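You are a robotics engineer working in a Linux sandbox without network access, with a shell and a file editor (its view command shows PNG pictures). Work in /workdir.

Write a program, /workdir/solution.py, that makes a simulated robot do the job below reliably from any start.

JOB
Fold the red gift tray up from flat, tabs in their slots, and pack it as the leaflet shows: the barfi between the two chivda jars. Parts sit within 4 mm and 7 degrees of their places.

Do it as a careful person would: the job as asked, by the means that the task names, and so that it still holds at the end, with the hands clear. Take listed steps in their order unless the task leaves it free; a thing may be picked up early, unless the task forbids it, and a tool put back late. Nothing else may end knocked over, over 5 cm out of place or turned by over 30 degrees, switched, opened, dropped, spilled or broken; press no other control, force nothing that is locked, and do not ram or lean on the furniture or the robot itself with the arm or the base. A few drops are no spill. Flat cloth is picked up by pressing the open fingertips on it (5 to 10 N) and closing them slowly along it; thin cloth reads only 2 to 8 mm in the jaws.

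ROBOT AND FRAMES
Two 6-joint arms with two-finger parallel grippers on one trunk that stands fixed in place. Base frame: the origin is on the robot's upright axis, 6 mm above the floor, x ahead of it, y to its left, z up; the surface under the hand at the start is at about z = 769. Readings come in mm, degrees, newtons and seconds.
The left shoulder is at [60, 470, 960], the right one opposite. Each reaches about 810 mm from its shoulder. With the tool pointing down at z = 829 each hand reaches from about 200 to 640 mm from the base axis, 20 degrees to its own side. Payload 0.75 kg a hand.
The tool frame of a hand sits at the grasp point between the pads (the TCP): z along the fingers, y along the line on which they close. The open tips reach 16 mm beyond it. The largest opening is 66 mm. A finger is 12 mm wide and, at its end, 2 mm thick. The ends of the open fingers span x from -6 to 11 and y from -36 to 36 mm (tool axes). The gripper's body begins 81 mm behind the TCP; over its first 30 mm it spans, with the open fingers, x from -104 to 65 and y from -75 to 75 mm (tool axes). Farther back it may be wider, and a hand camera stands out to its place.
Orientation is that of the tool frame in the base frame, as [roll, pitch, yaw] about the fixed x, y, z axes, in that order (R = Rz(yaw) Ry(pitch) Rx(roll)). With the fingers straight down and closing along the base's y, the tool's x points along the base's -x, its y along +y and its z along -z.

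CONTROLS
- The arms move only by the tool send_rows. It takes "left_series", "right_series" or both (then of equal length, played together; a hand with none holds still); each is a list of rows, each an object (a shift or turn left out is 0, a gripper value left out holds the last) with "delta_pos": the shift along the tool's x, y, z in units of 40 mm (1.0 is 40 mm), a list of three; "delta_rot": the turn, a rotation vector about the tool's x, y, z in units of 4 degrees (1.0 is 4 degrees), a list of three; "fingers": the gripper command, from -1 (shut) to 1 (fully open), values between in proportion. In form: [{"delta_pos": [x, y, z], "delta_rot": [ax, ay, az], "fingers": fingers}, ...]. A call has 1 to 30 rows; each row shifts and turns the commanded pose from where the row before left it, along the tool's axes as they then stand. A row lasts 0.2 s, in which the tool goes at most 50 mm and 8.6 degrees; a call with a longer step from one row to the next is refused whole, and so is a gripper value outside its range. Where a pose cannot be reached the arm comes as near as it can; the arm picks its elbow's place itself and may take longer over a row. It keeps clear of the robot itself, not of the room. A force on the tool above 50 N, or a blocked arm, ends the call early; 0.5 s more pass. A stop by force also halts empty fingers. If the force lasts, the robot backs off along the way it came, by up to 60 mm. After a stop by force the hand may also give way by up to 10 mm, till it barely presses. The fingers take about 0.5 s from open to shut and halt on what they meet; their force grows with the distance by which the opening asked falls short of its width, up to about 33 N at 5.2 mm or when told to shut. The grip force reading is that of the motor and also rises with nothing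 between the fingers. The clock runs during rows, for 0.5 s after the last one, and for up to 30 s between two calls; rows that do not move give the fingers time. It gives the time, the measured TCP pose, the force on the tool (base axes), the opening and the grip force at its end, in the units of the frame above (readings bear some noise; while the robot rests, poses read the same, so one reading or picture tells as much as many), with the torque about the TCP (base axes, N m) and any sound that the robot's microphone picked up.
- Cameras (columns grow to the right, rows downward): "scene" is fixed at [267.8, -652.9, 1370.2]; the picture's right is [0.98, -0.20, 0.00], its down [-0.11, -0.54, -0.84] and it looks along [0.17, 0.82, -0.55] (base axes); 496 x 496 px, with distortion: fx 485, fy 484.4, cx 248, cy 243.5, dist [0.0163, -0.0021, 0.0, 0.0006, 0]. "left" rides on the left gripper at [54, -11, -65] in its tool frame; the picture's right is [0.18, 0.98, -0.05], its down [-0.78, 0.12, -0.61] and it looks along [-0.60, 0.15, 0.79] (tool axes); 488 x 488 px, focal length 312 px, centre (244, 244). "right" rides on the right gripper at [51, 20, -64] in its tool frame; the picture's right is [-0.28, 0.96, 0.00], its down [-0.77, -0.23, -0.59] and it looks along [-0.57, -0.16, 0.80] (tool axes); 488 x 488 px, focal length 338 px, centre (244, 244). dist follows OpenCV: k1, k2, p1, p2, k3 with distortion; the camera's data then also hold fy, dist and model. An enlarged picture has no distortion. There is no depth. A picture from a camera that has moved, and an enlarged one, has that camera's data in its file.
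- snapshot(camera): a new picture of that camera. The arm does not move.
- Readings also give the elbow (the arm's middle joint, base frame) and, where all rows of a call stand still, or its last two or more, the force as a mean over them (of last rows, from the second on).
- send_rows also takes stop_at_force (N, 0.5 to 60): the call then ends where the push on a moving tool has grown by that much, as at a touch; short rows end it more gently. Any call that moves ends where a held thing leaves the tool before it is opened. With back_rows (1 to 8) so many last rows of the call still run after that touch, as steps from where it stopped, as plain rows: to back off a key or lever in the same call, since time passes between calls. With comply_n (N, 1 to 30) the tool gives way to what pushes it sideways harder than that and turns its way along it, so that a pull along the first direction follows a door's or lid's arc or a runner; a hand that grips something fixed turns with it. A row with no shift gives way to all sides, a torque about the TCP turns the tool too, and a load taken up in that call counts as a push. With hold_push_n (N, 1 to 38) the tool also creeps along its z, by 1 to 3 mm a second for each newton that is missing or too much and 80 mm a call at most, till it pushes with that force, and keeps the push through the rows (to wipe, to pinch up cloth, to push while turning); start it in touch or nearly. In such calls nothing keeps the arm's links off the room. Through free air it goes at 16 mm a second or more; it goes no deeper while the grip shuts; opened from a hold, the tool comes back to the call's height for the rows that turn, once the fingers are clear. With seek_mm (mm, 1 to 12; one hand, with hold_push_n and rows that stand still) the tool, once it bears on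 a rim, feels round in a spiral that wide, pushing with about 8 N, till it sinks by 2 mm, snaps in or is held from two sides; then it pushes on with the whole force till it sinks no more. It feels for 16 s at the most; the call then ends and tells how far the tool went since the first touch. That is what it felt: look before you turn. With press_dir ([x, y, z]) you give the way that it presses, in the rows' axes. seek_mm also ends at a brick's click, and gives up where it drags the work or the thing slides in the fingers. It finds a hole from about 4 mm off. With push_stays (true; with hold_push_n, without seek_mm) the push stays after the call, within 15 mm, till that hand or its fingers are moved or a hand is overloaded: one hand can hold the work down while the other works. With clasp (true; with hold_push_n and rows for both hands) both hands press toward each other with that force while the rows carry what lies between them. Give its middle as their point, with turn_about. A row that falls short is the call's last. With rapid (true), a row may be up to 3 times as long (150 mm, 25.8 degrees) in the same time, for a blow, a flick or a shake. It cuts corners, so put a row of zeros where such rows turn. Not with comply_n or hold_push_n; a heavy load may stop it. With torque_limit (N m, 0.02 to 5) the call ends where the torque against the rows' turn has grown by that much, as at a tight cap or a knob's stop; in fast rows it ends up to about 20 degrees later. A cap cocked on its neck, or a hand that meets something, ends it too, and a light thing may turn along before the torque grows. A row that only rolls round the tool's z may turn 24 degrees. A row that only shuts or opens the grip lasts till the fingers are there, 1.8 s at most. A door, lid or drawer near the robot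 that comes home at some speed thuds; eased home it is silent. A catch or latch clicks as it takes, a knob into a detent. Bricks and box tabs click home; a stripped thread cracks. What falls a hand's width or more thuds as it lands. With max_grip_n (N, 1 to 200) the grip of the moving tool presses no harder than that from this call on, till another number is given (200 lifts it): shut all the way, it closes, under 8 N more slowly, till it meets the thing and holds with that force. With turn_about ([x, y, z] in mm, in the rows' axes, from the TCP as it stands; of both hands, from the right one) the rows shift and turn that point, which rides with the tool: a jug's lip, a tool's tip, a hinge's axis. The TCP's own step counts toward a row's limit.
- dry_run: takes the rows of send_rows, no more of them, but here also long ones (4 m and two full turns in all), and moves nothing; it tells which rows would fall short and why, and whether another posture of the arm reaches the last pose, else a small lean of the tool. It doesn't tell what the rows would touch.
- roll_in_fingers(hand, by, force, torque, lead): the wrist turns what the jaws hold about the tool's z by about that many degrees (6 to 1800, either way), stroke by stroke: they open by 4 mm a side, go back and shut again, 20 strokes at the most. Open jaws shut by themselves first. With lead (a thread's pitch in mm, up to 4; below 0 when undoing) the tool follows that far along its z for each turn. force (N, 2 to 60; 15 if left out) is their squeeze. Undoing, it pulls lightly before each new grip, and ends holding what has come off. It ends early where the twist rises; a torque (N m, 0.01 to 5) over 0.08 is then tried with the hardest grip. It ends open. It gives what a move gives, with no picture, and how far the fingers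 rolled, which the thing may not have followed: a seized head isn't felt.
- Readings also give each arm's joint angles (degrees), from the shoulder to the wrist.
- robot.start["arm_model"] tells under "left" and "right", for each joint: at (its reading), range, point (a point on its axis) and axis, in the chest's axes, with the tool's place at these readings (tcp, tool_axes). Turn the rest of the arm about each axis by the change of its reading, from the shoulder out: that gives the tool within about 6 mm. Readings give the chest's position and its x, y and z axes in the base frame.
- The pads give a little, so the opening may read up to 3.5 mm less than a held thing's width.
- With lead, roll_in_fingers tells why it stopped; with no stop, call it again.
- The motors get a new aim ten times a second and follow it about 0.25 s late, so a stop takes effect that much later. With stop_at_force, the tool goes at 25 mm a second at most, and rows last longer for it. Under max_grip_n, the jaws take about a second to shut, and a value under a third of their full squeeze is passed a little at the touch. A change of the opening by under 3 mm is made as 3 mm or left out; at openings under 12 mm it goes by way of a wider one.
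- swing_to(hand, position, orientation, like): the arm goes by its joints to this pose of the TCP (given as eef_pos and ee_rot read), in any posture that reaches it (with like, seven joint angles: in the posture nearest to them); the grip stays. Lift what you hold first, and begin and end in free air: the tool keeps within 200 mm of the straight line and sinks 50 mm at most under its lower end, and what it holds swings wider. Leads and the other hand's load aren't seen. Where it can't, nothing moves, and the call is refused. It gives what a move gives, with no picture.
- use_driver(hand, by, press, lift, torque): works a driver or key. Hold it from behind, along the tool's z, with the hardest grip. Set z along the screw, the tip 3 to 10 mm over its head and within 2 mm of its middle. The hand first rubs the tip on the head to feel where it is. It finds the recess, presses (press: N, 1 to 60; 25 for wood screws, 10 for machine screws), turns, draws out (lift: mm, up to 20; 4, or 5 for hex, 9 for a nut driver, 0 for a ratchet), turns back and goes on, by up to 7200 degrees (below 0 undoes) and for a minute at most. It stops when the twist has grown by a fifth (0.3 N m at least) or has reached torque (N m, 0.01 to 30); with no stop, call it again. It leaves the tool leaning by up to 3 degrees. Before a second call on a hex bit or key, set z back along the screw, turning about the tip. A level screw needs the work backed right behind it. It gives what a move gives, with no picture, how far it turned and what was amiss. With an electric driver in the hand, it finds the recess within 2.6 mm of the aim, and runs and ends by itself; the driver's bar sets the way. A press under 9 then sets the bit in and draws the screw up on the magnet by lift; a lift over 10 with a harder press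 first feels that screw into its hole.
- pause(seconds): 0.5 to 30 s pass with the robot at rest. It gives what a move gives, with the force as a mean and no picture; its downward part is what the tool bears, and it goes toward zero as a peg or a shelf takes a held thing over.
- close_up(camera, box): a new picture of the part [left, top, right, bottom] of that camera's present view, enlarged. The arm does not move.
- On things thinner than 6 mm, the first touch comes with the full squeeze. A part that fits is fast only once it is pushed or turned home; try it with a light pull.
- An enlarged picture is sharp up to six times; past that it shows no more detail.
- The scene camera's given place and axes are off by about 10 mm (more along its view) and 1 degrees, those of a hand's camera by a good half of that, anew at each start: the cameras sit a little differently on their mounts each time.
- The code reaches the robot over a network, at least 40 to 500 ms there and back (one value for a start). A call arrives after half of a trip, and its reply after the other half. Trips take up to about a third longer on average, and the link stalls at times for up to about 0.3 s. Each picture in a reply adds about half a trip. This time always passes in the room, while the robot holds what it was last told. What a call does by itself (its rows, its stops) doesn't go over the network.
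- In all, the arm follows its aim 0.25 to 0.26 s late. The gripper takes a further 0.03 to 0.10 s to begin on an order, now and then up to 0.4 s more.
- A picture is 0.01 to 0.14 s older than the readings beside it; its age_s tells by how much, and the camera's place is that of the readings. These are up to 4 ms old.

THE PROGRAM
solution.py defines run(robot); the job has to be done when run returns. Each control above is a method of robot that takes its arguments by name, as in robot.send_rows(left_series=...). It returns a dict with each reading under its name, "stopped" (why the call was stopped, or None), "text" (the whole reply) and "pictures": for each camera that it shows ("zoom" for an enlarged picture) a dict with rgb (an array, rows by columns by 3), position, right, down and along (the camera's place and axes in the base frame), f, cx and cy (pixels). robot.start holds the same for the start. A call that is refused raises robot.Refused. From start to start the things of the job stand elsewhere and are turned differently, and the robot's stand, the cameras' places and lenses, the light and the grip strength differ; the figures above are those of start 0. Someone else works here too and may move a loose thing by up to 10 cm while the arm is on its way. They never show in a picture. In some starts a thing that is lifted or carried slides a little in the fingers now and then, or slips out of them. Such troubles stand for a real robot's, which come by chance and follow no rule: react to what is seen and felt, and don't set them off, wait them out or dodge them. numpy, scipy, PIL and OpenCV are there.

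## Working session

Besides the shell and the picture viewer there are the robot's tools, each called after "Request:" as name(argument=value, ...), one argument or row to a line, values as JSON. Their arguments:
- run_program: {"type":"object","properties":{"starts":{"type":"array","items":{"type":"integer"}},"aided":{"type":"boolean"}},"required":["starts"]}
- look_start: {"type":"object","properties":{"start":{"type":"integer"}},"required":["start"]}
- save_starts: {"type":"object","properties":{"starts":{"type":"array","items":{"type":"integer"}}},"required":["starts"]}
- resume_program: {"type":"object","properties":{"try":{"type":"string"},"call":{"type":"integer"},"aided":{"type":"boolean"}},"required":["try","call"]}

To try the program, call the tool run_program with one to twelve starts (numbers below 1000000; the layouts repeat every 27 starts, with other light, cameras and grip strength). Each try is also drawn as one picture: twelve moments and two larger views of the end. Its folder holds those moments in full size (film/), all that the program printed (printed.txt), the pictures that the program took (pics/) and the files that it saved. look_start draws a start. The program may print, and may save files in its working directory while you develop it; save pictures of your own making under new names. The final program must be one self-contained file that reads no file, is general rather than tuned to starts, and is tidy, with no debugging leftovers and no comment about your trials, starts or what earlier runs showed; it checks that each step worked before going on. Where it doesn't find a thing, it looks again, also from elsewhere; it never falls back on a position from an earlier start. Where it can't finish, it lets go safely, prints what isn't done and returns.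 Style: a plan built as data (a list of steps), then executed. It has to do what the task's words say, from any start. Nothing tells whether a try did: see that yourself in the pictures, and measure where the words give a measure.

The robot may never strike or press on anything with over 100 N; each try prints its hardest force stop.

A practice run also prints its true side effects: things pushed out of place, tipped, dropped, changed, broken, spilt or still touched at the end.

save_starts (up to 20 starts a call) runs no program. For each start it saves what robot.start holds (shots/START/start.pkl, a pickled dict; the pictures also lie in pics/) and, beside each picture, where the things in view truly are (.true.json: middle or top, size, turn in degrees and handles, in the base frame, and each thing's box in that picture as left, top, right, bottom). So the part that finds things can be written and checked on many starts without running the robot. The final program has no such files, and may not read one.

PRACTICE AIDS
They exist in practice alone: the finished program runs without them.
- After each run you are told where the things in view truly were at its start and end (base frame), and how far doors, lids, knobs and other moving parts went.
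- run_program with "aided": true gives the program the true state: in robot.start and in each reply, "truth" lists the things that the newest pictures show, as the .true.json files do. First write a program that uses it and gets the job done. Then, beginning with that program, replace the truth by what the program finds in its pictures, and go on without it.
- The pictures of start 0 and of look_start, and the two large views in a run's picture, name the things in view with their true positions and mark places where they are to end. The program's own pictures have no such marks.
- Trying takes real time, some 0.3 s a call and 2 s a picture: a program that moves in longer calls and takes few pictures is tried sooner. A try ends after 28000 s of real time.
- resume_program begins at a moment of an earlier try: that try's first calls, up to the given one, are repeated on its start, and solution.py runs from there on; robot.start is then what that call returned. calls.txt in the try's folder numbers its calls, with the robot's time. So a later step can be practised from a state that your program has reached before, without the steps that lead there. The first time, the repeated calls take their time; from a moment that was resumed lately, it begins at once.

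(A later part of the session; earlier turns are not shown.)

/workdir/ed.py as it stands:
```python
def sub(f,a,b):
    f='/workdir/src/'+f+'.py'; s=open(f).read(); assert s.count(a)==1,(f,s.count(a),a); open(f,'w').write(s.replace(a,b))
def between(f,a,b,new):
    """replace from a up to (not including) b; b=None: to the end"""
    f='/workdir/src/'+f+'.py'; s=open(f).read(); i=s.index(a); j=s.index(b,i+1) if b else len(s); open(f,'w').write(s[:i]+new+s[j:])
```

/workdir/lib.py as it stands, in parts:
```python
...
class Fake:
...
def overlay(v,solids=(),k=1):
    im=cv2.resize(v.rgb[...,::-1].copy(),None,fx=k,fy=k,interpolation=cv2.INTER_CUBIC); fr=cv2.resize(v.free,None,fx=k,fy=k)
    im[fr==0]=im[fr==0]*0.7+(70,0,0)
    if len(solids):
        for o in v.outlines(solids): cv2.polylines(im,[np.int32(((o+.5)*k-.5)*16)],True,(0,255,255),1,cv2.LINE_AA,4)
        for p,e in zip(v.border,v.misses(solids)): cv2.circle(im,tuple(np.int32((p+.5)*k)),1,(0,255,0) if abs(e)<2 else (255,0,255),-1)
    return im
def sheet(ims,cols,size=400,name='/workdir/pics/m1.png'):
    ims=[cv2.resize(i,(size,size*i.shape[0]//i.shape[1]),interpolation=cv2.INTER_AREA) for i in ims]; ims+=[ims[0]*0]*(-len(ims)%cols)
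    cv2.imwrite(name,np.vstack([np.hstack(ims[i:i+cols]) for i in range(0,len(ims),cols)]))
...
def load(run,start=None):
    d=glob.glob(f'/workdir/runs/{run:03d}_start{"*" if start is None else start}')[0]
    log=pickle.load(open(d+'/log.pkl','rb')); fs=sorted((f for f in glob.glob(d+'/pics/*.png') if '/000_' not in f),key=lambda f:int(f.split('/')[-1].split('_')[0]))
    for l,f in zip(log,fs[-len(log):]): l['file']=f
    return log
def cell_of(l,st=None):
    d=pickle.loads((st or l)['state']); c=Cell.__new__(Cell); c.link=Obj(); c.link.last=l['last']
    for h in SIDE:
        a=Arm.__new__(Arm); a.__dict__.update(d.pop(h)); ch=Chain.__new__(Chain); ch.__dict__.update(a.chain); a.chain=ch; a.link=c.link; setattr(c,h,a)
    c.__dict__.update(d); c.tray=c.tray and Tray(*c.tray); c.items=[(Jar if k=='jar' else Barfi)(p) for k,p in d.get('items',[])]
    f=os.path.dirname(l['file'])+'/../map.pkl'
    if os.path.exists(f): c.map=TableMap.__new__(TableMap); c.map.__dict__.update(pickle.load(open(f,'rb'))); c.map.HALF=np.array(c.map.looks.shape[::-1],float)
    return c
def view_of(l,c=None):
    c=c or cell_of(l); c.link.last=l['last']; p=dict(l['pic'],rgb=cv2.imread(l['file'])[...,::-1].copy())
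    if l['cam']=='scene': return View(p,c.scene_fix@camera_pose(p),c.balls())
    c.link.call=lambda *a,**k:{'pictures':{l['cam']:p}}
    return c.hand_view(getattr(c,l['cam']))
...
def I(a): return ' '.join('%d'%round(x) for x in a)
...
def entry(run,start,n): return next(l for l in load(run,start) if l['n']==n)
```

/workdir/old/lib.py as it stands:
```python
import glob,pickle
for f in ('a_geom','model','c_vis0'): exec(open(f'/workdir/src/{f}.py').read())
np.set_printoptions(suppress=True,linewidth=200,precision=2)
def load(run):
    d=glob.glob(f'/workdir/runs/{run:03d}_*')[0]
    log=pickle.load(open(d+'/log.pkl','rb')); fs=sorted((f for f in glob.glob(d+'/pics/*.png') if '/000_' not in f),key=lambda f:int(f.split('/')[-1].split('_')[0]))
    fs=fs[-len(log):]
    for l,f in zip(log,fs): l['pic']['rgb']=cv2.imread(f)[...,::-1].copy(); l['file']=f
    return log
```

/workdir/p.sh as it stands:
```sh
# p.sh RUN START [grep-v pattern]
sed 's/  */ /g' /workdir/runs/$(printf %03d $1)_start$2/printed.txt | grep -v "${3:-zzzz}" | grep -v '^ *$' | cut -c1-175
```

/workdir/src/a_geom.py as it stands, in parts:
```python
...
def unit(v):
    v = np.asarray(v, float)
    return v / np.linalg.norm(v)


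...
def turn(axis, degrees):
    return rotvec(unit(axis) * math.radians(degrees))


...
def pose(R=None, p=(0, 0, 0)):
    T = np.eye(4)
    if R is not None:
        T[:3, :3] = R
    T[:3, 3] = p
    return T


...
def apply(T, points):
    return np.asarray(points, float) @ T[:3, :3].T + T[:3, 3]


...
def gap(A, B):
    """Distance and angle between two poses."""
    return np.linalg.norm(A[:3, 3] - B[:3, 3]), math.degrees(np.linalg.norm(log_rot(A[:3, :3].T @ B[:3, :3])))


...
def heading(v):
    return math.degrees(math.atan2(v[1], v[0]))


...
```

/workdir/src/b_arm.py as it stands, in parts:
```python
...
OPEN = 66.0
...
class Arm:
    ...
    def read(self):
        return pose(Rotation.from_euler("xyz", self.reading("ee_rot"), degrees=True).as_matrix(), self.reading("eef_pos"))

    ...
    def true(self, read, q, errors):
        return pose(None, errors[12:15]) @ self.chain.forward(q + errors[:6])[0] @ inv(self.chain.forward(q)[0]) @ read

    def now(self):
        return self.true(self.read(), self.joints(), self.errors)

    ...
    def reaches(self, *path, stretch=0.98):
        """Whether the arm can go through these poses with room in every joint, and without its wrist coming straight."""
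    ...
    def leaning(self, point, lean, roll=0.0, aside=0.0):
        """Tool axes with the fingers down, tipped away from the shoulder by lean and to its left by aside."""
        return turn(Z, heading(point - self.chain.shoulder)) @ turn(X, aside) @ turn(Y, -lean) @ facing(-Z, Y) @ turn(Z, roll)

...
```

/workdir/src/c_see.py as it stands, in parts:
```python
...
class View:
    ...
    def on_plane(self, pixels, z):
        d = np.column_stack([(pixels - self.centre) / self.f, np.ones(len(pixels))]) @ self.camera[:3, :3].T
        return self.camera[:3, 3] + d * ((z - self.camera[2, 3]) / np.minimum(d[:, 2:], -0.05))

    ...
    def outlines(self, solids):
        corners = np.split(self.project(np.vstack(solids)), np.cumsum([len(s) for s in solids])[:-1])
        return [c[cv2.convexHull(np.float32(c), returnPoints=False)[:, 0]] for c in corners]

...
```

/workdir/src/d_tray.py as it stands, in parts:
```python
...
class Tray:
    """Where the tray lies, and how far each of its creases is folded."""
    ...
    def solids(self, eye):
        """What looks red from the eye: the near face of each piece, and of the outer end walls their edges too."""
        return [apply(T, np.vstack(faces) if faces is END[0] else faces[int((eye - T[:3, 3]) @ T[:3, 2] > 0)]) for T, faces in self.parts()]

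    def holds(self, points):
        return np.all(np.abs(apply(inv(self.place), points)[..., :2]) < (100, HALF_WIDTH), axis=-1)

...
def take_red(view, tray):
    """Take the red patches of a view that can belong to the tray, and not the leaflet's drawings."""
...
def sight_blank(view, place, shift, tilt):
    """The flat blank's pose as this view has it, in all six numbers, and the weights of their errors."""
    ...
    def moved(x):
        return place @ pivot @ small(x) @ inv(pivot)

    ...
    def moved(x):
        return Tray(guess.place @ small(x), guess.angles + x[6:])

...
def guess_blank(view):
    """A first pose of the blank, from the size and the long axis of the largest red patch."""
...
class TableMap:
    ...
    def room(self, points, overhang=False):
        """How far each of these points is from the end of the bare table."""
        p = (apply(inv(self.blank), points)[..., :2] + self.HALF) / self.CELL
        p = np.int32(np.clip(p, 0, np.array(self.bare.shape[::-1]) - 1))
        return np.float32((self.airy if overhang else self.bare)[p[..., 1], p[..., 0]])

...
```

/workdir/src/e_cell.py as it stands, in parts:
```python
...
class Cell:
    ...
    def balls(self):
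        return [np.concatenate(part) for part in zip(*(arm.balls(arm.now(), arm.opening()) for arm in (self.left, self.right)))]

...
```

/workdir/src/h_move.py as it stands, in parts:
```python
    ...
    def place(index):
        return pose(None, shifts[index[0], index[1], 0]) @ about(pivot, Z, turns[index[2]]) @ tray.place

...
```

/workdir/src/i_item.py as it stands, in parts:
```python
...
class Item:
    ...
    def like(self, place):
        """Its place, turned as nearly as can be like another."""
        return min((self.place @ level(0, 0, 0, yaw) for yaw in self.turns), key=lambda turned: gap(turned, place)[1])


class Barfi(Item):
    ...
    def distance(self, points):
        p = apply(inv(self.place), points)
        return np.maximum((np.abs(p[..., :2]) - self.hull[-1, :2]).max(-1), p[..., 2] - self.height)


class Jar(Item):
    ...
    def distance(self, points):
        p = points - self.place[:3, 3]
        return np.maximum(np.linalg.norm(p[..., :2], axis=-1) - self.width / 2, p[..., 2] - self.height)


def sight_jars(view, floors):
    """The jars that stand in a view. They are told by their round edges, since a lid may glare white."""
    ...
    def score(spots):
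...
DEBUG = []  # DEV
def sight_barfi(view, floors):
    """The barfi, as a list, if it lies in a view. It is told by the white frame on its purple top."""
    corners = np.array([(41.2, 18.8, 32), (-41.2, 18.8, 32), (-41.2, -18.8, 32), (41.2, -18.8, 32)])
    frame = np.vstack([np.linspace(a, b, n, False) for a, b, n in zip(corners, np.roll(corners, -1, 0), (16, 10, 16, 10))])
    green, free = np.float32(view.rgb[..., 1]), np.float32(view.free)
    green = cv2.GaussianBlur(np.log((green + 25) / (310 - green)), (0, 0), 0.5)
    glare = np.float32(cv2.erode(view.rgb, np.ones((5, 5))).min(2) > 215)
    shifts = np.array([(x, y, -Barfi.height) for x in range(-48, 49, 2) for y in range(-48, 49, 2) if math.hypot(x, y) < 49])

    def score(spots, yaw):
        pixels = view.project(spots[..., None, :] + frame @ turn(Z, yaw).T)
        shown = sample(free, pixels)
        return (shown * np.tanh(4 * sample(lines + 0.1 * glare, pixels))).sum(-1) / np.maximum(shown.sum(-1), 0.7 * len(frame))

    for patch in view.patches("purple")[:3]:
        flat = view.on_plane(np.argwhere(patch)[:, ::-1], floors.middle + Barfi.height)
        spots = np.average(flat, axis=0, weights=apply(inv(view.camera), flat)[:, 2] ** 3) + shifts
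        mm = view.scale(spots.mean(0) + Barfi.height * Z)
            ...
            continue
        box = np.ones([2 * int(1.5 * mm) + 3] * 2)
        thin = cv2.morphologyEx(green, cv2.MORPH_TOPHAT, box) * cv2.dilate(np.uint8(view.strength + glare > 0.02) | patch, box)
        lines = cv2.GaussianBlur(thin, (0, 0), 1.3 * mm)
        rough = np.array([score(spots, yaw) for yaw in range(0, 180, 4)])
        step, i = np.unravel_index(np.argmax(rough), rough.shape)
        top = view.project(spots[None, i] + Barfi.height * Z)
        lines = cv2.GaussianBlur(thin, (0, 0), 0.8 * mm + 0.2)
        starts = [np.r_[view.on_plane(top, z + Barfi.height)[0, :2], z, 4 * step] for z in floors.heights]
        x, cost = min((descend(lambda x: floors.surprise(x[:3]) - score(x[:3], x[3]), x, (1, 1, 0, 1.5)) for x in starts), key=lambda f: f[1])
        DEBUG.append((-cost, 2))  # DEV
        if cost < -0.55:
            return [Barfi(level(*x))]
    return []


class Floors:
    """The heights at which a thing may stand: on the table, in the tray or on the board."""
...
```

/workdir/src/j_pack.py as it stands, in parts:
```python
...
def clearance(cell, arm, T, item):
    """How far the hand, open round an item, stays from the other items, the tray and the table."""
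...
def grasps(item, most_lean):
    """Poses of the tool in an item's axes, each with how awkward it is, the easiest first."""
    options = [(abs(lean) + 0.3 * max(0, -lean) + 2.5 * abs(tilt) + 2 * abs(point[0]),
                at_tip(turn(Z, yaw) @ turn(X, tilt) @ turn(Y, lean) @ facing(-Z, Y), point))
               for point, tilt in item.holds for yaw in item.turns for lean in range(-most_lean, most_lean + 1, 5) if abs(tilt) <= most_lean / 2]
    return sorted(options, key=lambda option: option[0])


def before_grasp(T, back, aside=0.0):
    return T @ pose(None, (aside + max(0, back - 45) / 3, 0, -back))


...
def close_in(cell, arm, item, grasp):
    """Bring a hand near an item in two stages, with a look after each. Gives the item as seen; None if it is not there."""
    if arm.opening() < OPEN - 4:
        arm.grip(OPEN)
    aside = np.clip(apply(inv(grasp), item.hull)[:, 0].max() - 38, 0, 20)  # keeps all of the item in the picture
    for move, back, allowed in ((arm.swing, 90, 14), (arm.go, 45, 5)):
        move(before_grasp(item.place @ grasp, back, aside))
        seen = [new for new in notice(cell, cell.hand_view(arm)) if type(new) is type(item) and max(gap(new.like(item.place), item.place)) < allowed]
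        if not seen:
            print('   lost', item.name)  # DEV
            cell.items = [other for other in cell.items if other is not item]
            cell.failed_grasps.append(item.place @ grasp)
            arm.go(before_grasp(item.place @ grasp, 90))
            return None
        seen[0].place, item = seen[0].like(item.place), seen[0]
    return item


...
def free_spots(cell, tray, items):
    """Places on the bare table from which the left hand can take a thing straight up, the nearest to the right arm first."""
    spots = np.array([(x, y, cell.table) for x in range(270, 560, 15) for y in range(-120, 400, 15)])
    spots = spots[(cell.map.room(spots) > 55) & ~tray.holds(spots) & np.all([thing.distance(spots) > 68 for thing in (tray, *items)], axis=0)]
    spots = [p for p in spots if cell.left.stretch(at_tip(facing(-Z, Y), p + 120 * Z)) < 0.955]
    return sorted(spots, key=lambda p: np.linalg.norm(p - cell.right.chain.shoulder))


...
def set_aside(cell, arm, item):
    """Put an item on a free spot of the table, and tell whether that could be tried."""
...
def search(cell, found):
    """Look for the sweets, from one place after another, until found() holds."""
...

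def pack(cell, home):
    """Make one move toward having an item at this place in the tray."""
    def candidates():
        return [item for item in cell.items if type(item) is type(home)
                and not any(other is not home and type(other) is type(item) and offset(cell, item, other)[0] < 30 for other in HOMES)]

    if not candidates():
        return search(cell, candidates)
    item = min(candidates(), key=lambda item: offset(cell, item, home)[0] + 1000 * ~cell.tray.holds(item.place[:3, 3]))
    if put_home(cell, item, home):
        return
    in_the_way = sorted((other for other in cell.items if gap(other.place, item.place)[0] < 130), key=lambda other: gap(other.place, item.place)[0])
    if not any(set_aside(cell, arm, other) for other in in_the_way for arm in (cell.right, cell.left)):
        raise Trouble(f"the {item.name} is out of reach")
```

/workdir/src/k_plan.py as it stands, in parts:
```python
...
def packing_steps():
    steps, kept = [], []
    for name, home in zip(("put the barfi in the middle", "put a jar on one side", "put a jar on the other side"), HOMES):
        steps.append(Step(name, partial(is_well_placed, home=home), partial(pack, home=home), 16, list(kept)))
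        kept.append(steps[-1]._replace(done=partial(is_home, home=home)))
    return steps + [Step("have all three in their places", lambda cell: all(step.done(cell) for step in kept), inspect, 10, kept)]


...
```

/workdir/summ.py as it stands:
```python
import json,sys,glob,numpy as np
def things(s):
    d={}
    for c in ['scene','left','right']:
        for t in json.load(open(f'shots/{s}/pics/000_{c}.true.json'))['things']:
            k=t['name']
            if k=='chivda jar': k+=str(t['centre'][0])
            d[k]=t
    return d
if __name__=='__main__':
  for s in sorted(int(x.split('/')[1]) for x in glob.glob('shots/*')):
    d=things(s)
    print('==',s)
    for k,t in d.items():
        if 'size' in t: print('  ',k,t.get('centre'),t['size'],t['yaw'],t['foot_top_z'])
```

```bash
cd /workdir && sh p.sh 96 45 | head -20; cat v3.py; cat > t28.py <<'E'
from lib import *
log=load(96,45)
ims=[]
for l in log[:2]:
    c=cell_of(l); v=view_of(l,c)
    if l is log[0]:
        g=guess_blank(v); print(g[:3,3],heading(g[:3,0])); take_red(v,Tray(g)); ims.append(overlay(v,Tray(g).solids(v.camera[:3,3]),2))
    else:
        s,_,_,e=sight_blank(v,g,20,2); print(e,s[:3,3]); ims.append(overlay(v,Tray(s).solids(v.camera[:3,3]),2))
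sheet(ims,2,650)
E
python3 t28.py
```

```text
> find the flat tray and calibrate on it
Trouble while trying to find the flat tray and calibrate on it: the flat tray was not made out.
 at #5 [('get_ready', 962), ('find_blank', 911)]
> find the flat tray and calibrate on it
Trouble while trying to find the flat tray and calibrate on it: the flat tray was not made out.
 at #7 [('get_ready', 962), ('find_blank', 911)]
> find the flat tray and calibrate on it
Trouble while trying to find the flat tray and calibrate on it: the flat tray was not made out.
 at #9 [('get_ready', 962), ('find_blank', 911)]
> find the flat tray and calibrate on it
Trouble while trying to find the flat tray and calibrate on it: the flat tray was not made out.
 at #11 [('get_ready', 962), ('find_blank', 911)]
Not done: find the flat tray and calibrate on it; raise one long wall half way; raise the other long wall; raise the first long wall fully; close one end, tabs in their slots;
"""v3.py run start n n ... : raw pictures (fK = film frame K)"""
from lib import *
r,s=map(int,sys.argv[1:3]); L={l['n']:l for l in load(r,s)}; F=sorted(glob.glob(f'runs/{r:03d}_start{s}/film/*'))
os.system("rm -f pics/m1.png"); ns=[n if n[0]=="f" else str(min(L,key=lambda k:abs(k-int(n)))) for n in sys.argv[3:]]
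ims=[cv2.resize(cv2.imread(F[int(n[1:])] if n[0]=='f' else L[int(n)]['file']),(488,488)) for n in ns]
sheet(ims,min(len(ims),3 if len(ims)<7 else 4 if len(ims)<13 else 5),400 if len(ims)<7 else 320 if len(ims)<13 else 270); print(ns)
for n in ns:
    if n[0]!='f' and 'gift tray' in L[int(n)]['truth']: l=L[int(n)]; t=true_tray(l['truth'],cell_of(l).tray); print(n,I(t.angles),t.place[:3,3])
[750.52  83.08 355.58] 130.32406995688245
0.11935483870967742 [764.85  86.96 365.14]
```

View /workdir/pics/m1.png

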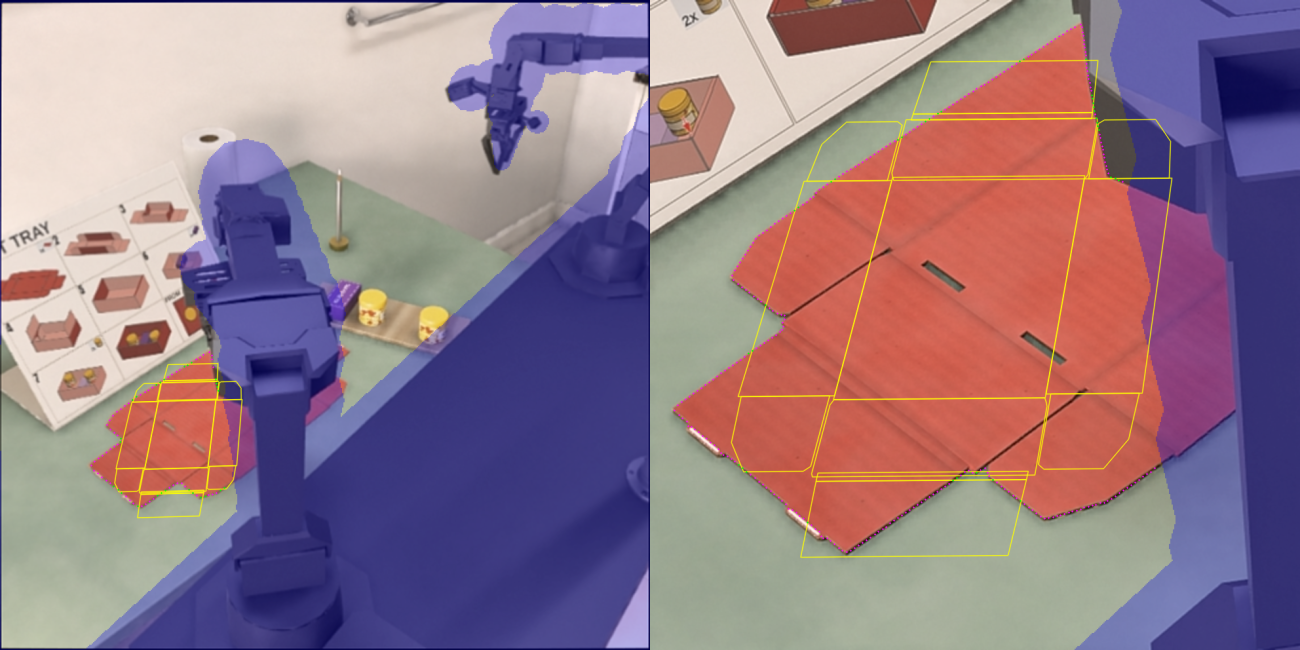

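```bash
cd /workdir && cat > t29.py <<'E'
from lib import *
l=load(96,45)[0]; c=cell_of(l); eye=np.array(l['pic']['position']); print(eye,c.left.now()[:3,3],c.right.now()[:3,3], l['truth'].get('gift tray',{}).get('centre'))
l2=load(93,18)[0]; c2=cell_of(l2); print(l2['pic']['position'],c2.left.now()[:3,3])
arm=c.left
sights = np.array([unit((x, y, 770) - eye) for x in range(220, 740, 40) for y in range(-380, 620, 40)])
for x in (-40,40,120,200,280):
    row=[]
    for y in (170,280,400,520,620,700):
        p=np.array([x,y,1020.]); T=pose(arm.leaning(p,0),p)
        if not arm.reaches(T): row.append(-1); continue
        centres, radii = arm.balls(T, OPEN)
        off = np.linalg.norm(np.cross(sights[:, None], centres - eye), axis=2) - radii
        row.append(np.count_nonzero(off.min(1) < 20))
    print(x,row)
for n in range(27):
    s=Fake(n).start; import json
    t=[t for t in json.load(open(glob.glob(f'shots/{n}/**/*scene*.true.json',recursive=True)[0])) ] if 0 else None
    print(n,I(s['pictures']['scene']['position']),end=' | ')
print(arm.chain.range)
E
python3 t29.py; cat summ.py | head -30
```

```text
[-298.1  851.1 1661.4] [ 281.4  279.4 1020.3] [ 278.7 -400.8 1019.9] [434.0, 182.0, 745.0]
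[-148.2 -387.5 1449.3] [ 278.6  401.  1019.7]
-40 [np.int64(183), np.int64(221), np.int64(199), np.int64(123), np.int64(158), np.int64(186)]
40 [np.int64(193), np.int64(231), np.int64(216), np.int64(164), np.int64(220), np.int64(239)]
120 [np.int64(189), np.int64(200), np.int64(135), np.int64(183), np.int64(267), np.int64(264)]
200 [np.int64(161), np.int64(147), np.int64(136), np.int64(190), np.int64(257), np.int64(227)]
280 [np.int64(131), np.int64(128), np.int64(156), np.int64(198), np.int64(209), np.int64(169)]
0 268 -653 1370 | 1 260 732 1634 | 2 315 438 1654 | 3 261 849 1367 | 4 41 -798 1674 | 5 179 1129 1585 | 6 36 911 1365 | 7 120 1074 1781 | 8 148 -740 1804 | 9 593 733 1570 | 10 202 825 1461 | 11 182 679 1494 | 12 241 765 1470 | 13 150 801 1381 | 14 102 1039 1674 | 15 513 667 1625 | 16 126 720 1530 | 17 349 717 1490 | 18 -148 -388 1449 | 19 -52 -559 1821 | 20 191 1196 1548 | 21 29 1060 1628 | 22 387 -570 1700 | 23 133 -572 1895 | 24 145 657 1538 | 25 226 816 1365 | 26 238 854 1453 | [[-175.  175.]
 [-104.   70.]
 [   2.  178.]
 [-175.  175.]
 [-105.  126.]
 [-175.  175.]]
import json,sys,glob,numpy as np
def things(s):
    d={}
    for c in ['scene','left','right']:
        for t in json.load(open(f'shots/{s}/pics/000_{c}.true.json'))['things']:
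            k=t['name']
            if k=='chivda jar': k+=str(t['centre'][0])
            d[k]=t
    return d
if __name__=='__main__':
  for s in sorted(int(x.split('/')[1]) for x in glob.glob('shots/*')):
    d=things(s)
    print('==',s)
    for k,t in d.items():
        if 'size' in t: print('  ',k,t.get('centre'),t['size'],t['yaw'],t['foot_top_z'])
```

```bash
cd /workdir && sh p.sh 96 41 'set_down\|settle\|let_go\|^ at' | sed -n '/put the barfi/,$p' | head -40; echo; sh p.sh 96 43 'set_down\|settle\|let_go\|^ at\|^>' | sed -n '/ seen /,$p' | head -60
```

```text
> put the barfi in the middle
#424 t786 seen b 640 -192 10 y81.1 (e 2.2 2.2) | j 553 -173 10 (e 0.0 2.2) | j 457 -137 10 (e -0.1 0.9) || 93b 79j 81j
> put the barfi in the middle
#427 t791 seen b 636 -185 10 y81.1 (e -7.1 -1.4) || 98b
#429 t793 seen b 615 -161 10 y82.5 (e 2.2 -0.0) || 94b 44-
 lost barfi
> put the barfi in the middle
#432 t798 seen b 615 -162 10 y81.5 (e 1.2 0.7) | j 555 -171 10 (e 0.4 0.1) || 94b 82j
#434 t800 seen b 615 -162 10 y81.7 (e 1.2 0.1) | j 555 -172 10 (e 0.1 0.0) || 93b 83j
> put the barfi in the middle
Trouble while trying to put the barfi in the middle: the barfi is out of reach.
#456 t835 look at 442 207 123 | 90 90 90 90 90 90 90 90 90 90 90 90 | ex 98 2 || err 0.5 -0.4 0.0 0.1 | 89 90 90 90 90 90 90 94 86 90 95 85
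#456 t835 seen j 372 15 0 (e -0.1 0.1) || 90j
> put the barfi in the middle
Trouble while trying to put the barfi in the middle: the barfi is out of reach.
#463 t847 look at 442 207 123 | 90 90 90 90 90 90 90 90 90 90 90 90 | ex 98 2 || err 0.5 -0.1 0.0 0.0 | 89 90 90 90 90 90 90 94 86 90 95 85
#463 t847 seen j 372 15 0 (e 0.2 0.1) || 90j
> put the barfi in the middle
Trouble while trying to put the barfi in the middle: the barfi is out of reach.
#470 t859 look at 442 207 123 | 90 90 90 90 90 90 90 90 90 90 90 90 | ex 99 2 || err 0.8 -0.0 0.0 0.1 | 89 90 90 90 90 90 90 94 86 90 95 85
#470 t859 seen j 372 15 0 (e -0.0 0.3) || 90j
> put the barfi in the middle
Trouble while trying to put the barfi in the middle: the barfi is out of reach.
#477 t870 look at 442 207 123 | 90 90 90 90 90 90 90 90 90 90 90 90 | ex 99 2 || err 0.6 -0.2 0.0 0.0 | 89 90 90 90 90 90 90 94 86 90 95 85
#477 t870 seen j 372 15 0 (e -0.3 0.1) || 90j
> put the barfi in the middle
Trouble while trying to put the barfi in the middle: the barfi is out of reach.
#484 t882 look at 442 207 123 | 90 90 90 90 90 90 90 90 90 90 90 90 | ex 98 2 || err 0.4 -0.2 0.0 0.1 | 89 90 90 90 90 90 90 94 86 90 95 85
#484 t882 seen j 372 15 0 (e -0.1 -0.1) || 90j
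> put the barfi in the middle
Trouble while trying to put the barfi in the middle: the barfi is out of reach.
#491 t894 look at 442 207 123 | 90 90 90 90 90 90 90 90 90 90 90 90 | ex 99 1 || err 0.6 -0.1 0.0 0.1 | 89 90 90 90 90 90 90 94 86 90 95 85
#491 t894 seen j 372 15 0 (e 0.1 -0.0) || 90j
> put the barfi in the middle
Trouble while trying to put the barfi in the middle: the barfi is out of reach.
#498 t906 look at 442 207 123 | 90 90 90 90 90 90 90 90 90 90 90 90 | ex 99 2 || err 0.6 -0.1 0.0 0.0 | 89 90 90 90 90 90 90 94 86 90 95 85
#498 t906 seen j 372 15 0 (e -0.1 0.0) || 90j
> put the barfi in the middle
Trouble while trying to put the barfi in the middle: the barfi is out of reach.
#505 t918 look at 442 207 123 | 90 90 90 90 90 90 90 90 90 90 90 90 | ex 98 2 || err 0.5 -0.3 0.0 0.0 | 89 90 90 90 90 90 90 94 86 90 95 85

#403 t839 seen b 533 -117 10 y55.4 (e -0.0 3.2) | j 442 -103 10 (e -0.0 2.1) | j 361 -113 10 (e 0.8 3.4) || 77b 81j 80j
#406 t845 seen b 534 -118 10 y56.0 (e -1.1 1.9) || 99b
#408 t848 seen b 529 -126 10 y55.4 (e -9.6 5.0) || 84b
 lost barfi
#411 t854 seen b 533 -117 10 y56.0 (e -0.3 2.7) | j 470 -109 10 (e 0.9 3.8) || 82b 82j 54- 41-
#413 t857 seen b 533 -118 10 y55.6 (e -0.4 2.7) | j 470 -109 10 (e 0.4 3.8) || 87b 72j
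Trouble while trying to put the barfi in the middle: the fingers did not get round the barfi.
#424 t874 look at 335 244 77 | 90 90 90 90 90 90 90 90 90 90 90 90 | ex 99 2 || err -0.3 -0.8 0.0 -0.1 | 89 89 90 90 90 90 90 94 86 90 95 85
#424 t874 seen || 
#427 t879 seen b 533 -117 10 y56.2 (e 0.0 2.7) | j 465 -110 10 (e 0.2 2.7) | j 361 -113 10 (e 0.6 3.2) || 72b 80j 80j
#429 t884 seen b 533 -118 10 y56.0 (e -0.5 2.6) | j 464 -109 10 (e 0.2 4.1) | j 359 -113 10 (e -0.2 5.1) || 95b 78j 62j
#431 t886 seen b 541 -105 10 y56.0 (e 13.5 -2.5) || 80b 54- 41- 37-
 lost barfi
#434 t893 seen b 533 -118 10 y56.4 (e -1.1 2.2) | j 465 -110 10 (e -0.3 2.5) || 99b 66j
 lost barfi
#437 t900 seen b 533 -117 10 y55.8 (e -0.3 2.8) | j 464 -109 10 (e 0.7 4.1) | j 359 -113 10 (e 0.2 5.0) || 96b 75j 62j
#439 t902 seen b 541 -106 10 y55.6 (e 12.9 -2.6) | j 464 -109 10 (e 0.1 4.2) || 79b 57j 36- 42- 39-
 lost barfi
#442 t909 seen b 533 -119 10 y56.2 (e -1.4 2.2) | j 465 -111 10 (e -0.9 2.5) || 98b 67j
 lost barfi
#445 t916 seen b 533 -117 10 y56.0 (e -0.3 2.7) | j 464 -109 10 (e 0.6 4.1) | j 359 -113 10 (e -0.1 5.2) || 95b 74j 63j
#447 t918 seen b 541 -105 10 y56.2 (e 13.4 -2.3) | j 463 -109 10 (e 0.2 4.4) || 79b 56j 43- 38-
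 lost barfi
#450 t925 seen b 534 -118 10 y56.2 (e -1.1 1.8) | j 465 -110 10 (e -0.6 2.5) || 99b 64j
 lost barfi
#453 t932 seen b 533 -117 10 y56.0 (e -0.4 2.5) | j 359 -113 10 (e 0.0 5.2) | j 464 -109 10 (e 0.2 3.7) || 95b 64j 76j
#455 t935 seen b 541 -105 10 y56.2 (e 13.6 -2.6) | j 464 -109 10 (e 0.4 4.0) || 79b 56j 46- 36-
 lost barfi
#458 t942 seen b 533 -120 10 y55.6 (e -3.2 2.5) | j 465 -111 10 (e -0.6 2.1) || 86b 67j
 lost barfi
#461 t948 seen b 533 -117 10 y55.8 (e -0.2 2.5) | j 464 -109 10 (e 0.5 4.0) | j 359 -113 10 (e 0.1 4.8) || 94b 76j 64j
#463 t951 seen b 541 -105 10 y56.2 (e 13.4 -2.5) | j 463 -109 10 (e 0.1 4.5) || 79b 58j 47-
 lost barfi
#466 t958 seen b 533 -118 10 y56.2 (e -1.2 2.1) | j 465 -111 10 (e -0.7 2.3) || 99b 67j
 lost barfi
#469 t965 seen b 533 -118 10 y56.0 (e -0.6 2.4) | j 359 -113 10 (e -0.5 4.8) | j 464 -110 10 (e -0.2 3.6) || 96b 65j 76j
#471 t968 seen b 539 -109 10 y56.0 (e 9.6 -1.2) | j 464 -110 10 (e -0.1 3.9) || 82b 55j
 lost barfi
#474 t975 seen b 533 -120 10 y55.8 (e -3.4 2.3) || 85b 53-
#476 t978 seen b 533 -121 10 y55.2 (e -3.8 2.2) || 86b
Not done: put the barfi in the middle; put a jar on one side; put a jar on the other side; have all three in their places.
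```

```bash
cd /workdir && cat > v5.py <<'E'
"""v5.py run start n...: item detections overlaid"""
from lib import *
r,s=map(int,sys.argv[1:3]); L={l['n']:l for l in load(r,s)}; ims=[]
for n in sys.argv[3:]:
    l=L[int(n)]; c=cell_of(l); v=view_of(l,c); fl=Floors(c); DEBUG.clear()
    seen=sight_barfi(v,fl)+sight_jars(v,fl); im=overlay(v)
    for it in seen:
        for o in v.outlines([apply(it.place,it.hull),apply(it.place,it.hull[it.hull[:,2]>0])]): cv2.polylines(im,[np.int32(o*16)],True,(0,255,0),1,cv2.LINE_AA,4)
    print(n,[(it.name,I(it.place[:2,3])) for it in seen],['%.2f'%d[0] for d in DEBUG]); ims.append(im)
sheet(ims,min(3,len(ims)),440)
E
python3 v5.py 96 43 406 408 411 413 431 476; sh p.sh 96 43 | grep -A6 '#413 t857' | cut -c1-150; cat runs/096_start43/calls.txt | sed -n '412,420p' | cut -c1-200
```

```text
406 [('barfi', '534 -118')] ['0.99']
408 [('barfi', '529 -126')] ['0.85']
411 [('barfi', '533 -117'), ('jar', '470 -109')] ['0.82', '0.83', '0.54', '0.41']
413 [('barfi', '533 -118'), ('jar', '470 -109')] ['0.87', '0.73']
431 [('barfi', '541 -105')] ['0.81', '0.55', '0.41', '0.38']
476 [('barfi', '533 -121')] ['0.87']
#413 t857 seen b 533 -118 10 y55.6 (e -0.4 2.7) | j 470 -109 10 (e 0.4 3.8) || 87b 72j
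Trouble while trying to put the barfi in the middle: the fingers did not get round the barfi.
 at #416 [('pack', 1880), ('set_aside', 1810), ('carry', 1779), ('pick_up', 1751)]
 #417 r let_go tips -289.4 -253.3 38.0 / -313.4 -314.7 38.7 err 1.4 -1.1 1.0 F 10 -6 -3 w 65.9 0.0
#424 t874 look at 335 244 77 | 90 90 90 90 90 90 90 90 90 90 90 90 | ex 99 2 || err -0.3 -0.8 0.0 -0.1 | 89 89 90 90 90 90 90 94 86 90 95 85
#424 t874 seen || 
> put the barfi in the middle
412 856.6 s send_rows
413 856.9 s snapshot
414 859.4 s send_rows
415 860.7 s send_rows
416 862.0 s send_rows
417 863.7 s send_rows
418 865.8 s send_rows
419 869.0 s swing_to
420 869.3 s snapshot
```

View /workdir/pics/m1.png

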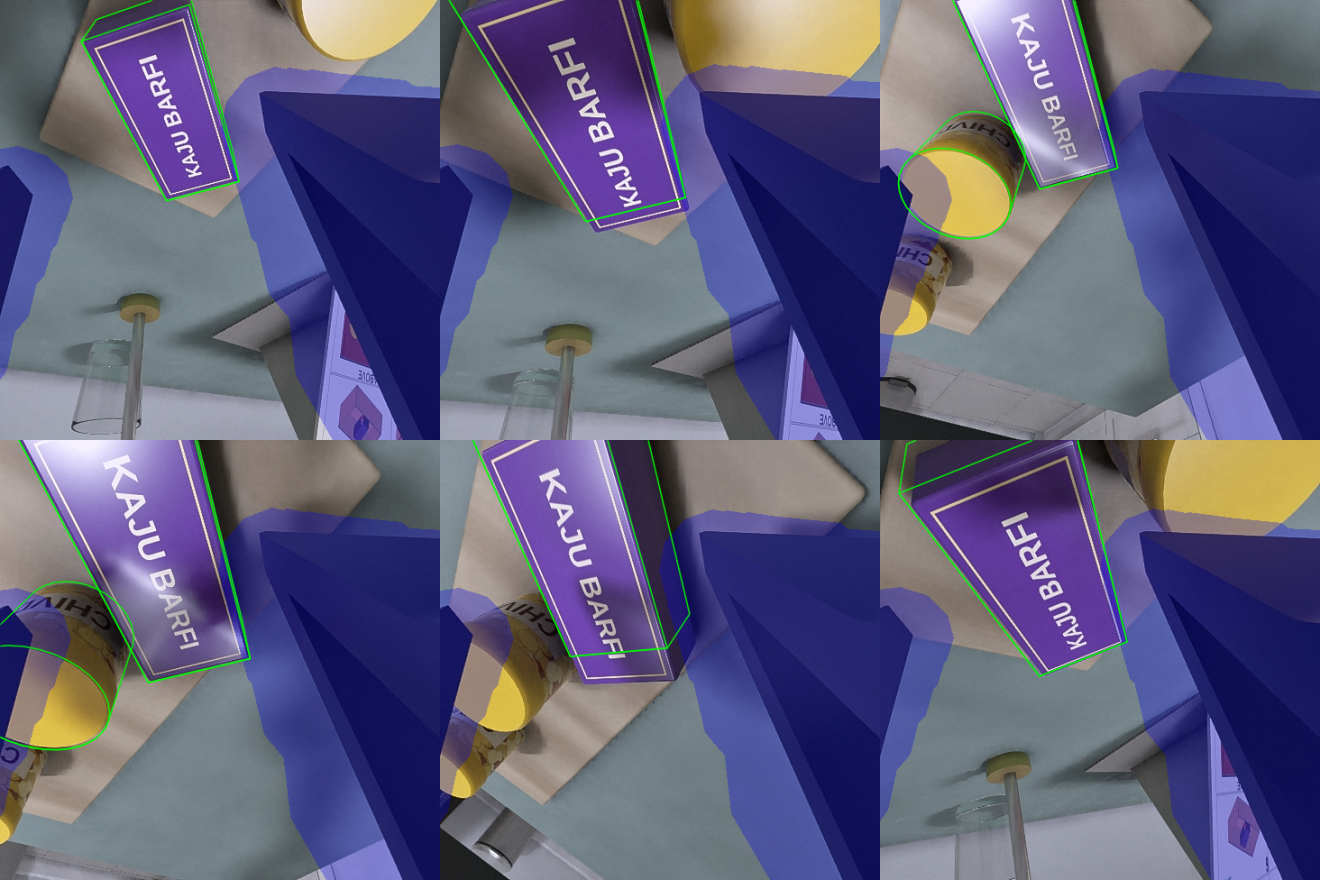

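```bash
cd /workdir && cat > t30.py <<'E'
from lib import *
l=entry(96,41,463); c=cell_of(l); c.placings=[]
print([(i.name,I(i.place[:3,3])) for i in c.items],c.right.chain.shoulder,len(c.failed_grasps))
sp=free_spots(c,c.tray,c.items); print(len(sp),[I(p[:2]) for p in sp[:30]])
sp0=free_spots(c,c.tray,[]); print(len(sp0),[I(p[:2]) for p in sp0[:40]])
b=[i for i in c.items if i.name=='barfi'][0]
ok=[(cost,g) for cost,g in grasps(b,55) if c.right.reaches(before_grasp(b.place@g,90),b.place@g,stretch=0.975)]
print(len(ok),[ (int(k),int(clearance(c,c.right,b.place@g,b))) for k,g in ok])
xs=np.arange(200,760,2);ys=np.arange(500,-500,-2)
P=np.array([[(x,y,c.table) for y in ys] for x in xs[::-1]]); r=c.map.room(P); im=np.zeros((*r.shape,3),np.uint8); im[r>0]=(90,90,90); im[r>55]=(160,160,160)
im[c.tray.distance(P)<0]=(0,0,255)
for i in c.items: im[i.distance(P+15*Z)<0]=(0,255,255)
for p in sp: cv2.circle(im,(int((500-p[1])/2),int((758-p[0])/2)),1,(0,255,0),-1)
cv2.imwrite('pics/m1.png',cv2.resize(im,None,fx=2,fy=2))
E
python3 t30.py; cat t27.py
```

```text
[('jar', '372 15 773'), ('barfi', '615 -162 783'), ('jar', '457 -137 783')] [  60.  -470.   960.3] 1
25 ['360 375', '375 375', '360 390', '555 300', '375 390', '540 315', '390 390', '555 315', '540 330', '525 345', '555 330', '540 345', '525 360', '555 345', '510 375', '540 360', '495 390', '525 375', '555 360', '510 390', '540 375', '525 390', '555 375', '540 390', '555 390']
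29 ['375 15', '375 30', '390 30', '375 45', '360 375', '375 375', '360 390', '555 300', '375 390', '540 315', '390 390', '555 315', '540 330', '525 345', '555 330', '540 345', '525 360', '555 345', '510 375', '540 360', '495 390', '525 375', '555 360', '510 390', '540 375', '525 390', '555 375', '540 390', '555 390']
195 [(25, 56), (30, 45), (32, 57), (35, 33), (35, 37), (38, 38), (39, 49), (39, 56), (39, 56), (40, 21), (40, 39), (44, 45), (44, 45), (44, 37), (45, 9), (45, 44), (45, 42), (46, 57), (46, 57), (49, 33), (49, 38), (49, 33), (49, 37), (50, -3), (50, 49), (50, 26), (50, 26), (51, 41), (52, 34), (52, 38), (52, 38), (53, 49), (53, 49), (54, 21), (54, 42), (54, 21), (54, 37), (55, -15), (55, 44), (55, 25), (56, 26), (57, 46), (58, 25), (58, 39), (58, 37), (59, 9), (59, 47), (59, 9), (59, 41), (59, 42), (59, 42), (60, 32), (60, 24), (63, 25), (64, 47), (64, -3), (64, 52), (64, 26), (64, 26), (64, -3), (64, 45), (64, 26), (64, 26), (65, 17), (65, 21), (65, 24), (65, 44), (65, 38), (66, 34), (66, 34), (69, -15), (69, 44), (69, 25), (69, 25), (69, -15), (69, 44), (69, 25), (69, 23), (70, 8), (70, 8), (70, 30), (70, 39), (70, 26), (70, 26), (70, 26), (71, 8), (71, 49), (71, 43), (72, 25), (72, 25), (74, 32), (74, 24), (74, 32), (74, 24), (75, -3), (75, -3), (75, 36), (76, 26), (77, 32), (77, 25), (77, 25), (78, 47), (78, 47), (79, 17), (79, 21), (79, 21), (79, 27), (79, 17), (79, 21), (79, 21), (80, -15), (80, -15), (80, 41), (82, 32), (83, 23), (83, 26), (83, 24), (83, 23), (84, 8), (84, 8), (84, 34), (84, 8), (84, 8), (84, 26), (84, 39), (84, 39), (85, 30), (85, 8), (85, 8), (89, 39), (89, -3), (89, -3), (89, 40), (89, -3), (89, -3), (89, 32), (90, 15), (90, 18), (90, 19), (90, 30), (90, 23), (91, 32), (91, 35), (91, 32), (94, -15), (94, -15), (94, 41), (94, -15), (94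, -15), (94, 38), (95, 7), (95, 36), (96, 6), (96, 10), (96, 36), (96, 29), (97, 23), (97, 26), (97, 23), (99, 30), (99, 30), (100, -4), (102, 28), (103, 43), (103, 35), (104, 15), (104, 18), (104, 19), (104, 15), (104, 18), (104, 19), (105, -16), (108, 21), (109, 7), (109, 7), (109, 36), (109, 36), (110, 6), (110, 10), (110, 6), (110, 10), (114, -4), (114, -4), (115, 13), (116, 28), (116, 28), (119, -16), (119, -16), (121, 4), (122, 21), (122, 21), (129, 13), (129, 13), (135, 4), (135, 4)]
from lib import *
import lib
for run,s in [(92,36),(92,41),(92,38),(92,39),(90,28),(90,35),(90,32)]:
    out=[]; P=open(glob.glob(f'runs/{run:03d}_start{s}')[0]+'/printed.txt').read()
    for l in load(run,s):
        m=re.search(r'#%d t\d+ seen.*\|\| ?(\d+)b'%l['n'],P)
        if not m or (s==36 and l['n']>450): continue
        c=cell_of(l); c.map.HALF=np.array([680.,440.]); DEBUG.clear(); b=sight_barfi(view_of(l,c),Floors(c)); out.append('%s>%d'%(m[1],100*max([d[0] for d in DEBUG],default=0)))
    print(s,*out)
```

View /workdir/pics/m1.png

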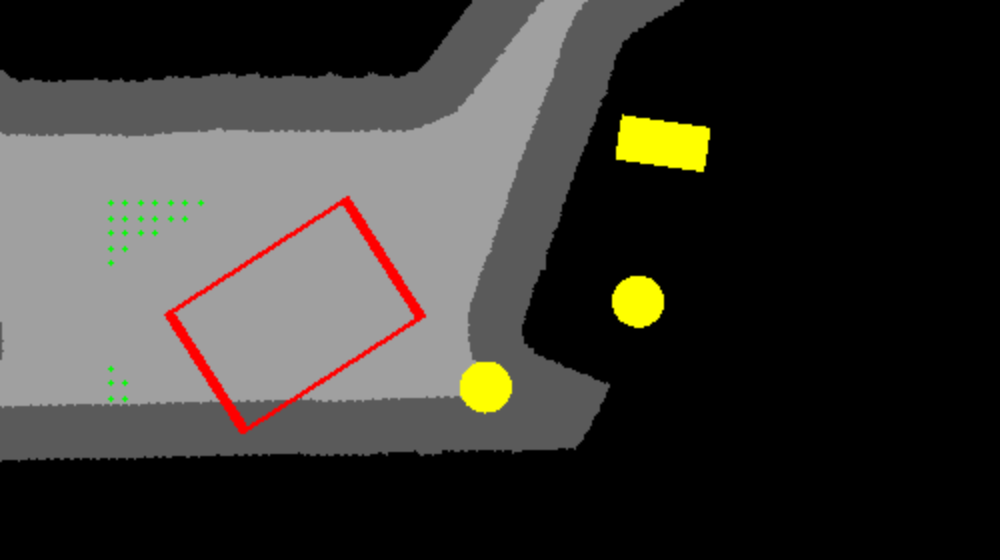

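```bash
cd /workdir && cp -r src old/src_096 && cat > /tmp/e.py <<'E'
import sys; sys.path.insert(0,'/workdir')
from ed import *
sub('i_item',"""        starts = [np.r_[view.on_plane(top, z + Barfi.height)[0, :2], z, 4 * step] for z in floors.heights]
""","""        nearby = [view.on_plane(top, z + Barfi.height) + lengthwise @ turn(Z, 4 * step).T for z in floors.heights]
        starts = [np.r_[places[np.argmax(score(places, 4 * step))], 4 * step] for places in nearby]
""")
sub('i_item',"""if math.hypot(x, y) < 49])
""","""if math.hypot(x, y) < 49])
    lengthwise = np.array([(x, y, -Barfi.height) for x in range(-30, 31) for y in range(-3, 4)])
""")
sub('j_pack','''Gives the item as seen; None if it is not there."""''','''Gives the item as seen; None if things have moved."""''')
sub('j_pack',"""        if not seen:
            print('   lost', item.name)  # DEV
""","""        if not seen or clearance(cell, arm, seen[0].like(item.place) @ grasp, seen[0]) < 4:
            print('   lost', item.name, len(seen))  # DEV
""")
sub('j_pack',"""    in_the_way = sorted((other for other in cell.items if gap(other.place, item.place)[0] < 130), key=lambda other: gap(other.place, item.place)[0])
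    if not any(set_aside(cell, arm, other) for other in in_the_way for arm in (cell.right, cell.left)):
""","""    # Failing that, it is brought nearer; or its neighbours, or what stands where it could be put, are taken out of the way.
    movable = [other for other in cell.items if gap(other.place, item.place)[0] < 130 or on_bare_table(cell, other)]
    movable.sort(key=lambda other: gap(other.place, item.place)[0])
    if not any(set_aside(cell, arm, other) for other in movable for arm in (cell.right, cell.left)):
""")
sub('j_pack',"""def pack(cell, home):""","""def on_bare_table(cell, item):
    return cell.map.room(item.place[:3, 3]) > 0 and not cell.tray.holds(item.place[:3, 3])


def pack(cell, home):""")
sub('k_plan',"partial(pack, home=home), 16,","partial(pack, home=home), 30,")
E
python3 /tmp/e.py; cat > t27.py <<'E'
from lib import *
import lib
for run,s in [(96,41),(96,42),(96,43),(96,44),(96,46),(92,36),(92,38),(92,39),(90,28),(90,35),(90,32)]:
    out=[]; P=open(glob.glob(f'runs/{run:03d}_start{s}')[0]+'/printed.txt').read()
    for l in load(run,s):
        m=re.search(r'#%d t\d+ seen.*\|\| ?(\d+)b'%l['n'],P)
        if not m or (s==36 and l['n']>450): continue
        c=cell_of(l); DEBUG.clear(); b=sight_barfi(view_of(l,c),Floors(c)); k=int(100*max([d[0] for d in DEBUG],default=0))
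        out.append('%s>%d'%(m[1],k) if abs(k-int(m[1]))>2 else str(k))
    print(s,*out)
E
python3 t27.py
```

```text
41 93 98 95 94 93
42 88 97 96 76>83 83 85>88 93 54 86 0 64 75 32 82 38 85 38 76 32 77 38 79
43 77 99 84>99 82 87 72 95 80>96 99 97 79>95 98 95 79>95 99 95 79>96 86>99 94 79>95 99 96 82>96 85>99 86>98
44 63 83 95 97 92 84 98 97 86 86 85
46 82 98 94 98 98 60 99 98 60 64 7 60
36 83 86 41>74 83 88 41>65 83 88 43>75 83 88 85
38 90 97 90>97 92 94 74 69 73 70 70
39 83 87 91 88 92 62 69 64
28 83 97 97 25 85 55>74 78 99 99 99 98 91 98 98 92 90 92
35 67 85 94 98 97 91 9>24 10>26 91 78
32 63 99 99 87>90 90 71 98 97 72 71 73
```

```bash
cd /workdir && sh p.sh 96 42 'set_down\|settle\|let_go\|^ at\|^>\| look at' | sed -n '/ seen /,$p' | head -70
```

```text
#406 t768 seen b 560 -123 10 y25.5 (e 1.8 1.0) | j 455 -164 11 (e 1.2 0.7) | j 382 -217 10 (e 0.7 0.3) || 88b 81j 80j
#409 t772 seen b 560 -124 10 y25.5 (e 0.8 0.7) || 97b 41-
#411 t775 seen b 560 -124 10 y25.5 (e 1.0 0.6) || 96b
#430 t807 seen b 338 20 0 y59.3 (e 20.6 -2.9) | j 383 -210 10 (e 7.3 2.5) || 76b 74j
 lost barfi
#433 t811 seen b 327 6 0 y60.4 (e 1.4 1.0) || 83b
#435 t815 seen b 327 0 0 y60.2 (e -3.7 -1.0) || 85b
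#437 t817 seen b 327 0 0 y60.4 (e -3.9 -0.6) || 93b
#455 t848 seen || 54b
#457 t850 seen b in 0.9 -2.0 y90.1 (e -0.2 0.8) | j 381 -216 10 (e 1.3 1.6) | j 453 -164 10 (e 0.2 1.9) || 86b 80j 57j
#462 t858 seen j 455 -164 10 (e 0.8 0.2) || 73j
#464 t860 seen j 456 -164 10 (e 1.6 -0.6) || 0b 77j
#480 t887 seen j 380 -212 10 (e 4.4 3.9) | j 325 2 0 (e 1.4 0.3) || 75j 87j
#482 t889 seen j 381 -210 10 (e 7.1 4.7) | j 325 2 0 (e 2.1 0.9) || 73j 60j
#501 t920 seen b in 1.0 -2.4 y89.9 (e -0.1 0.4) | j in 59.5 0.2 (e -0.3 -0.3) || 64b 96j
#505 t928 seen j 382 -217 10 (e 0.1 1.5) || 74j
#507 t929 seen j 382 -217 10 (e -0.6 1.7) || 76j
#522 t954 seen j 344 16 0 (e -0.3 0.8) || 86j
#524 t956 seen j 345 17 0 (e 0.1 0.6) || 70j
#543 t985 seen j in -61.7 -1.5 (e -0.4 0.6) | j in 59.6 0.7 (e -0.2 0.2) || 94j 96j
#545 t986 seen b in 1.2 -2.0 y90.6 (e 0.2 0.8) | j in 58.7 0.7 (e -1.1 0.3) | j in -63.5 -1.8 (e -2.2 0.3) || 75b 98j 83j
#547 t989 seen j in -61.2 -1.8 (e 0.2 0.3) || 30b 93j
#549 t991 seen j in -60.5 -2.1 (e 0.8 0.0) || 95j
#565 t1017 seen j in -62.1 1.2 (e 0.2 0.5) | j in 59.6 0.7 (e -0.3 0.3) || 94j 97j
#567 t1019 seen b in 1.0 -2.1 y90.2 (e -0.1 0.7) | j in 58.9 0.8 (e -0.9 0.4) | j in -63.8 1.2 (e -1.4 0.5) || 82b 98j 83j
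#569 t1022 seen j in -61.8 1.2 (e 0.6 0.5) || 38b 93j
#571 t1024 seen j in -61.1 1.0 (e 1.3 0.3) || 96j
#588 t1052 seen j in 59.4 0.7 (e -0.4 0.2) | j in -61.8 2.1 (e 0.0 0.1) || 96j 94j
#590 t1054 seen b in 0.9 -2.4 y90.4 (e -0.2 0.4) | j in 59.0 0.9 (e -0.8 0.4) | j in -63.5 2.6 (e -1.7 0.6) || 85b 98j 83j
#592 t1056 seen j in -61.0 1.5 (e 0.8 -0.5) || 38b 93j
#594 t1059 seen j in -60.7 1.1 (e 1.1 -0.9) || 94j
#608 t1080 seen j in 59.5 0.6 (e -0.3 0.1) | j in -63.1 1.8 (e 0.6 0.5) || 97j 94j
#610 t1082 seen b in 0.8 -2.1 y90.1 (e -0.3 0.7) | j in 59.1 0.7 (e -0.7 0.2) | j in -64.9 1.9 (e -1.2 0.6) || 76b 98j 83j
#612 t1084 seen j in -63.1 1.3 (e 0.6 -0.0) || 32b 94j
#614 t1086 seen j in -62.1 0.4 (e 1.6 -0.9) || 95j
#628 t1108 seen j in -62.5 2.1 (e 0.2 0.4) | j in 59.4 0.3 (e -0.4 -0.2) || 95j 96j
#630 t1110 seen b in 0.9 -2.2 y90.4 (e -0.2 0.6) | j in 59.0 0.8 (e -0.8 0.4) | j in -63.9 2.5 (e -1.2 0.8) || 77b 98j 85j
#632 t1112 seen j in -61.9 2.1 (e 0.9 0.5) || 38b 94j
#634 t1114 seen j in -61.3 1.4 (e 1.5 -0.2) || 95j
#650 t1140 seen j in 59.3 0.3 (e -0.5 -0.2) | j in -62.3 1.1 (e 0.1 0.4) || 97j 94j
#652 t1142 seen b in 0.9 -2.0 y90.2 (e -0.2 0.8) | j in 59.2 0.7 (e -0.6 0.2) | j in -63.6 1.4 (e -1.2 0.7) || 79b 98j 82j
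The tray is folded and packed.
```

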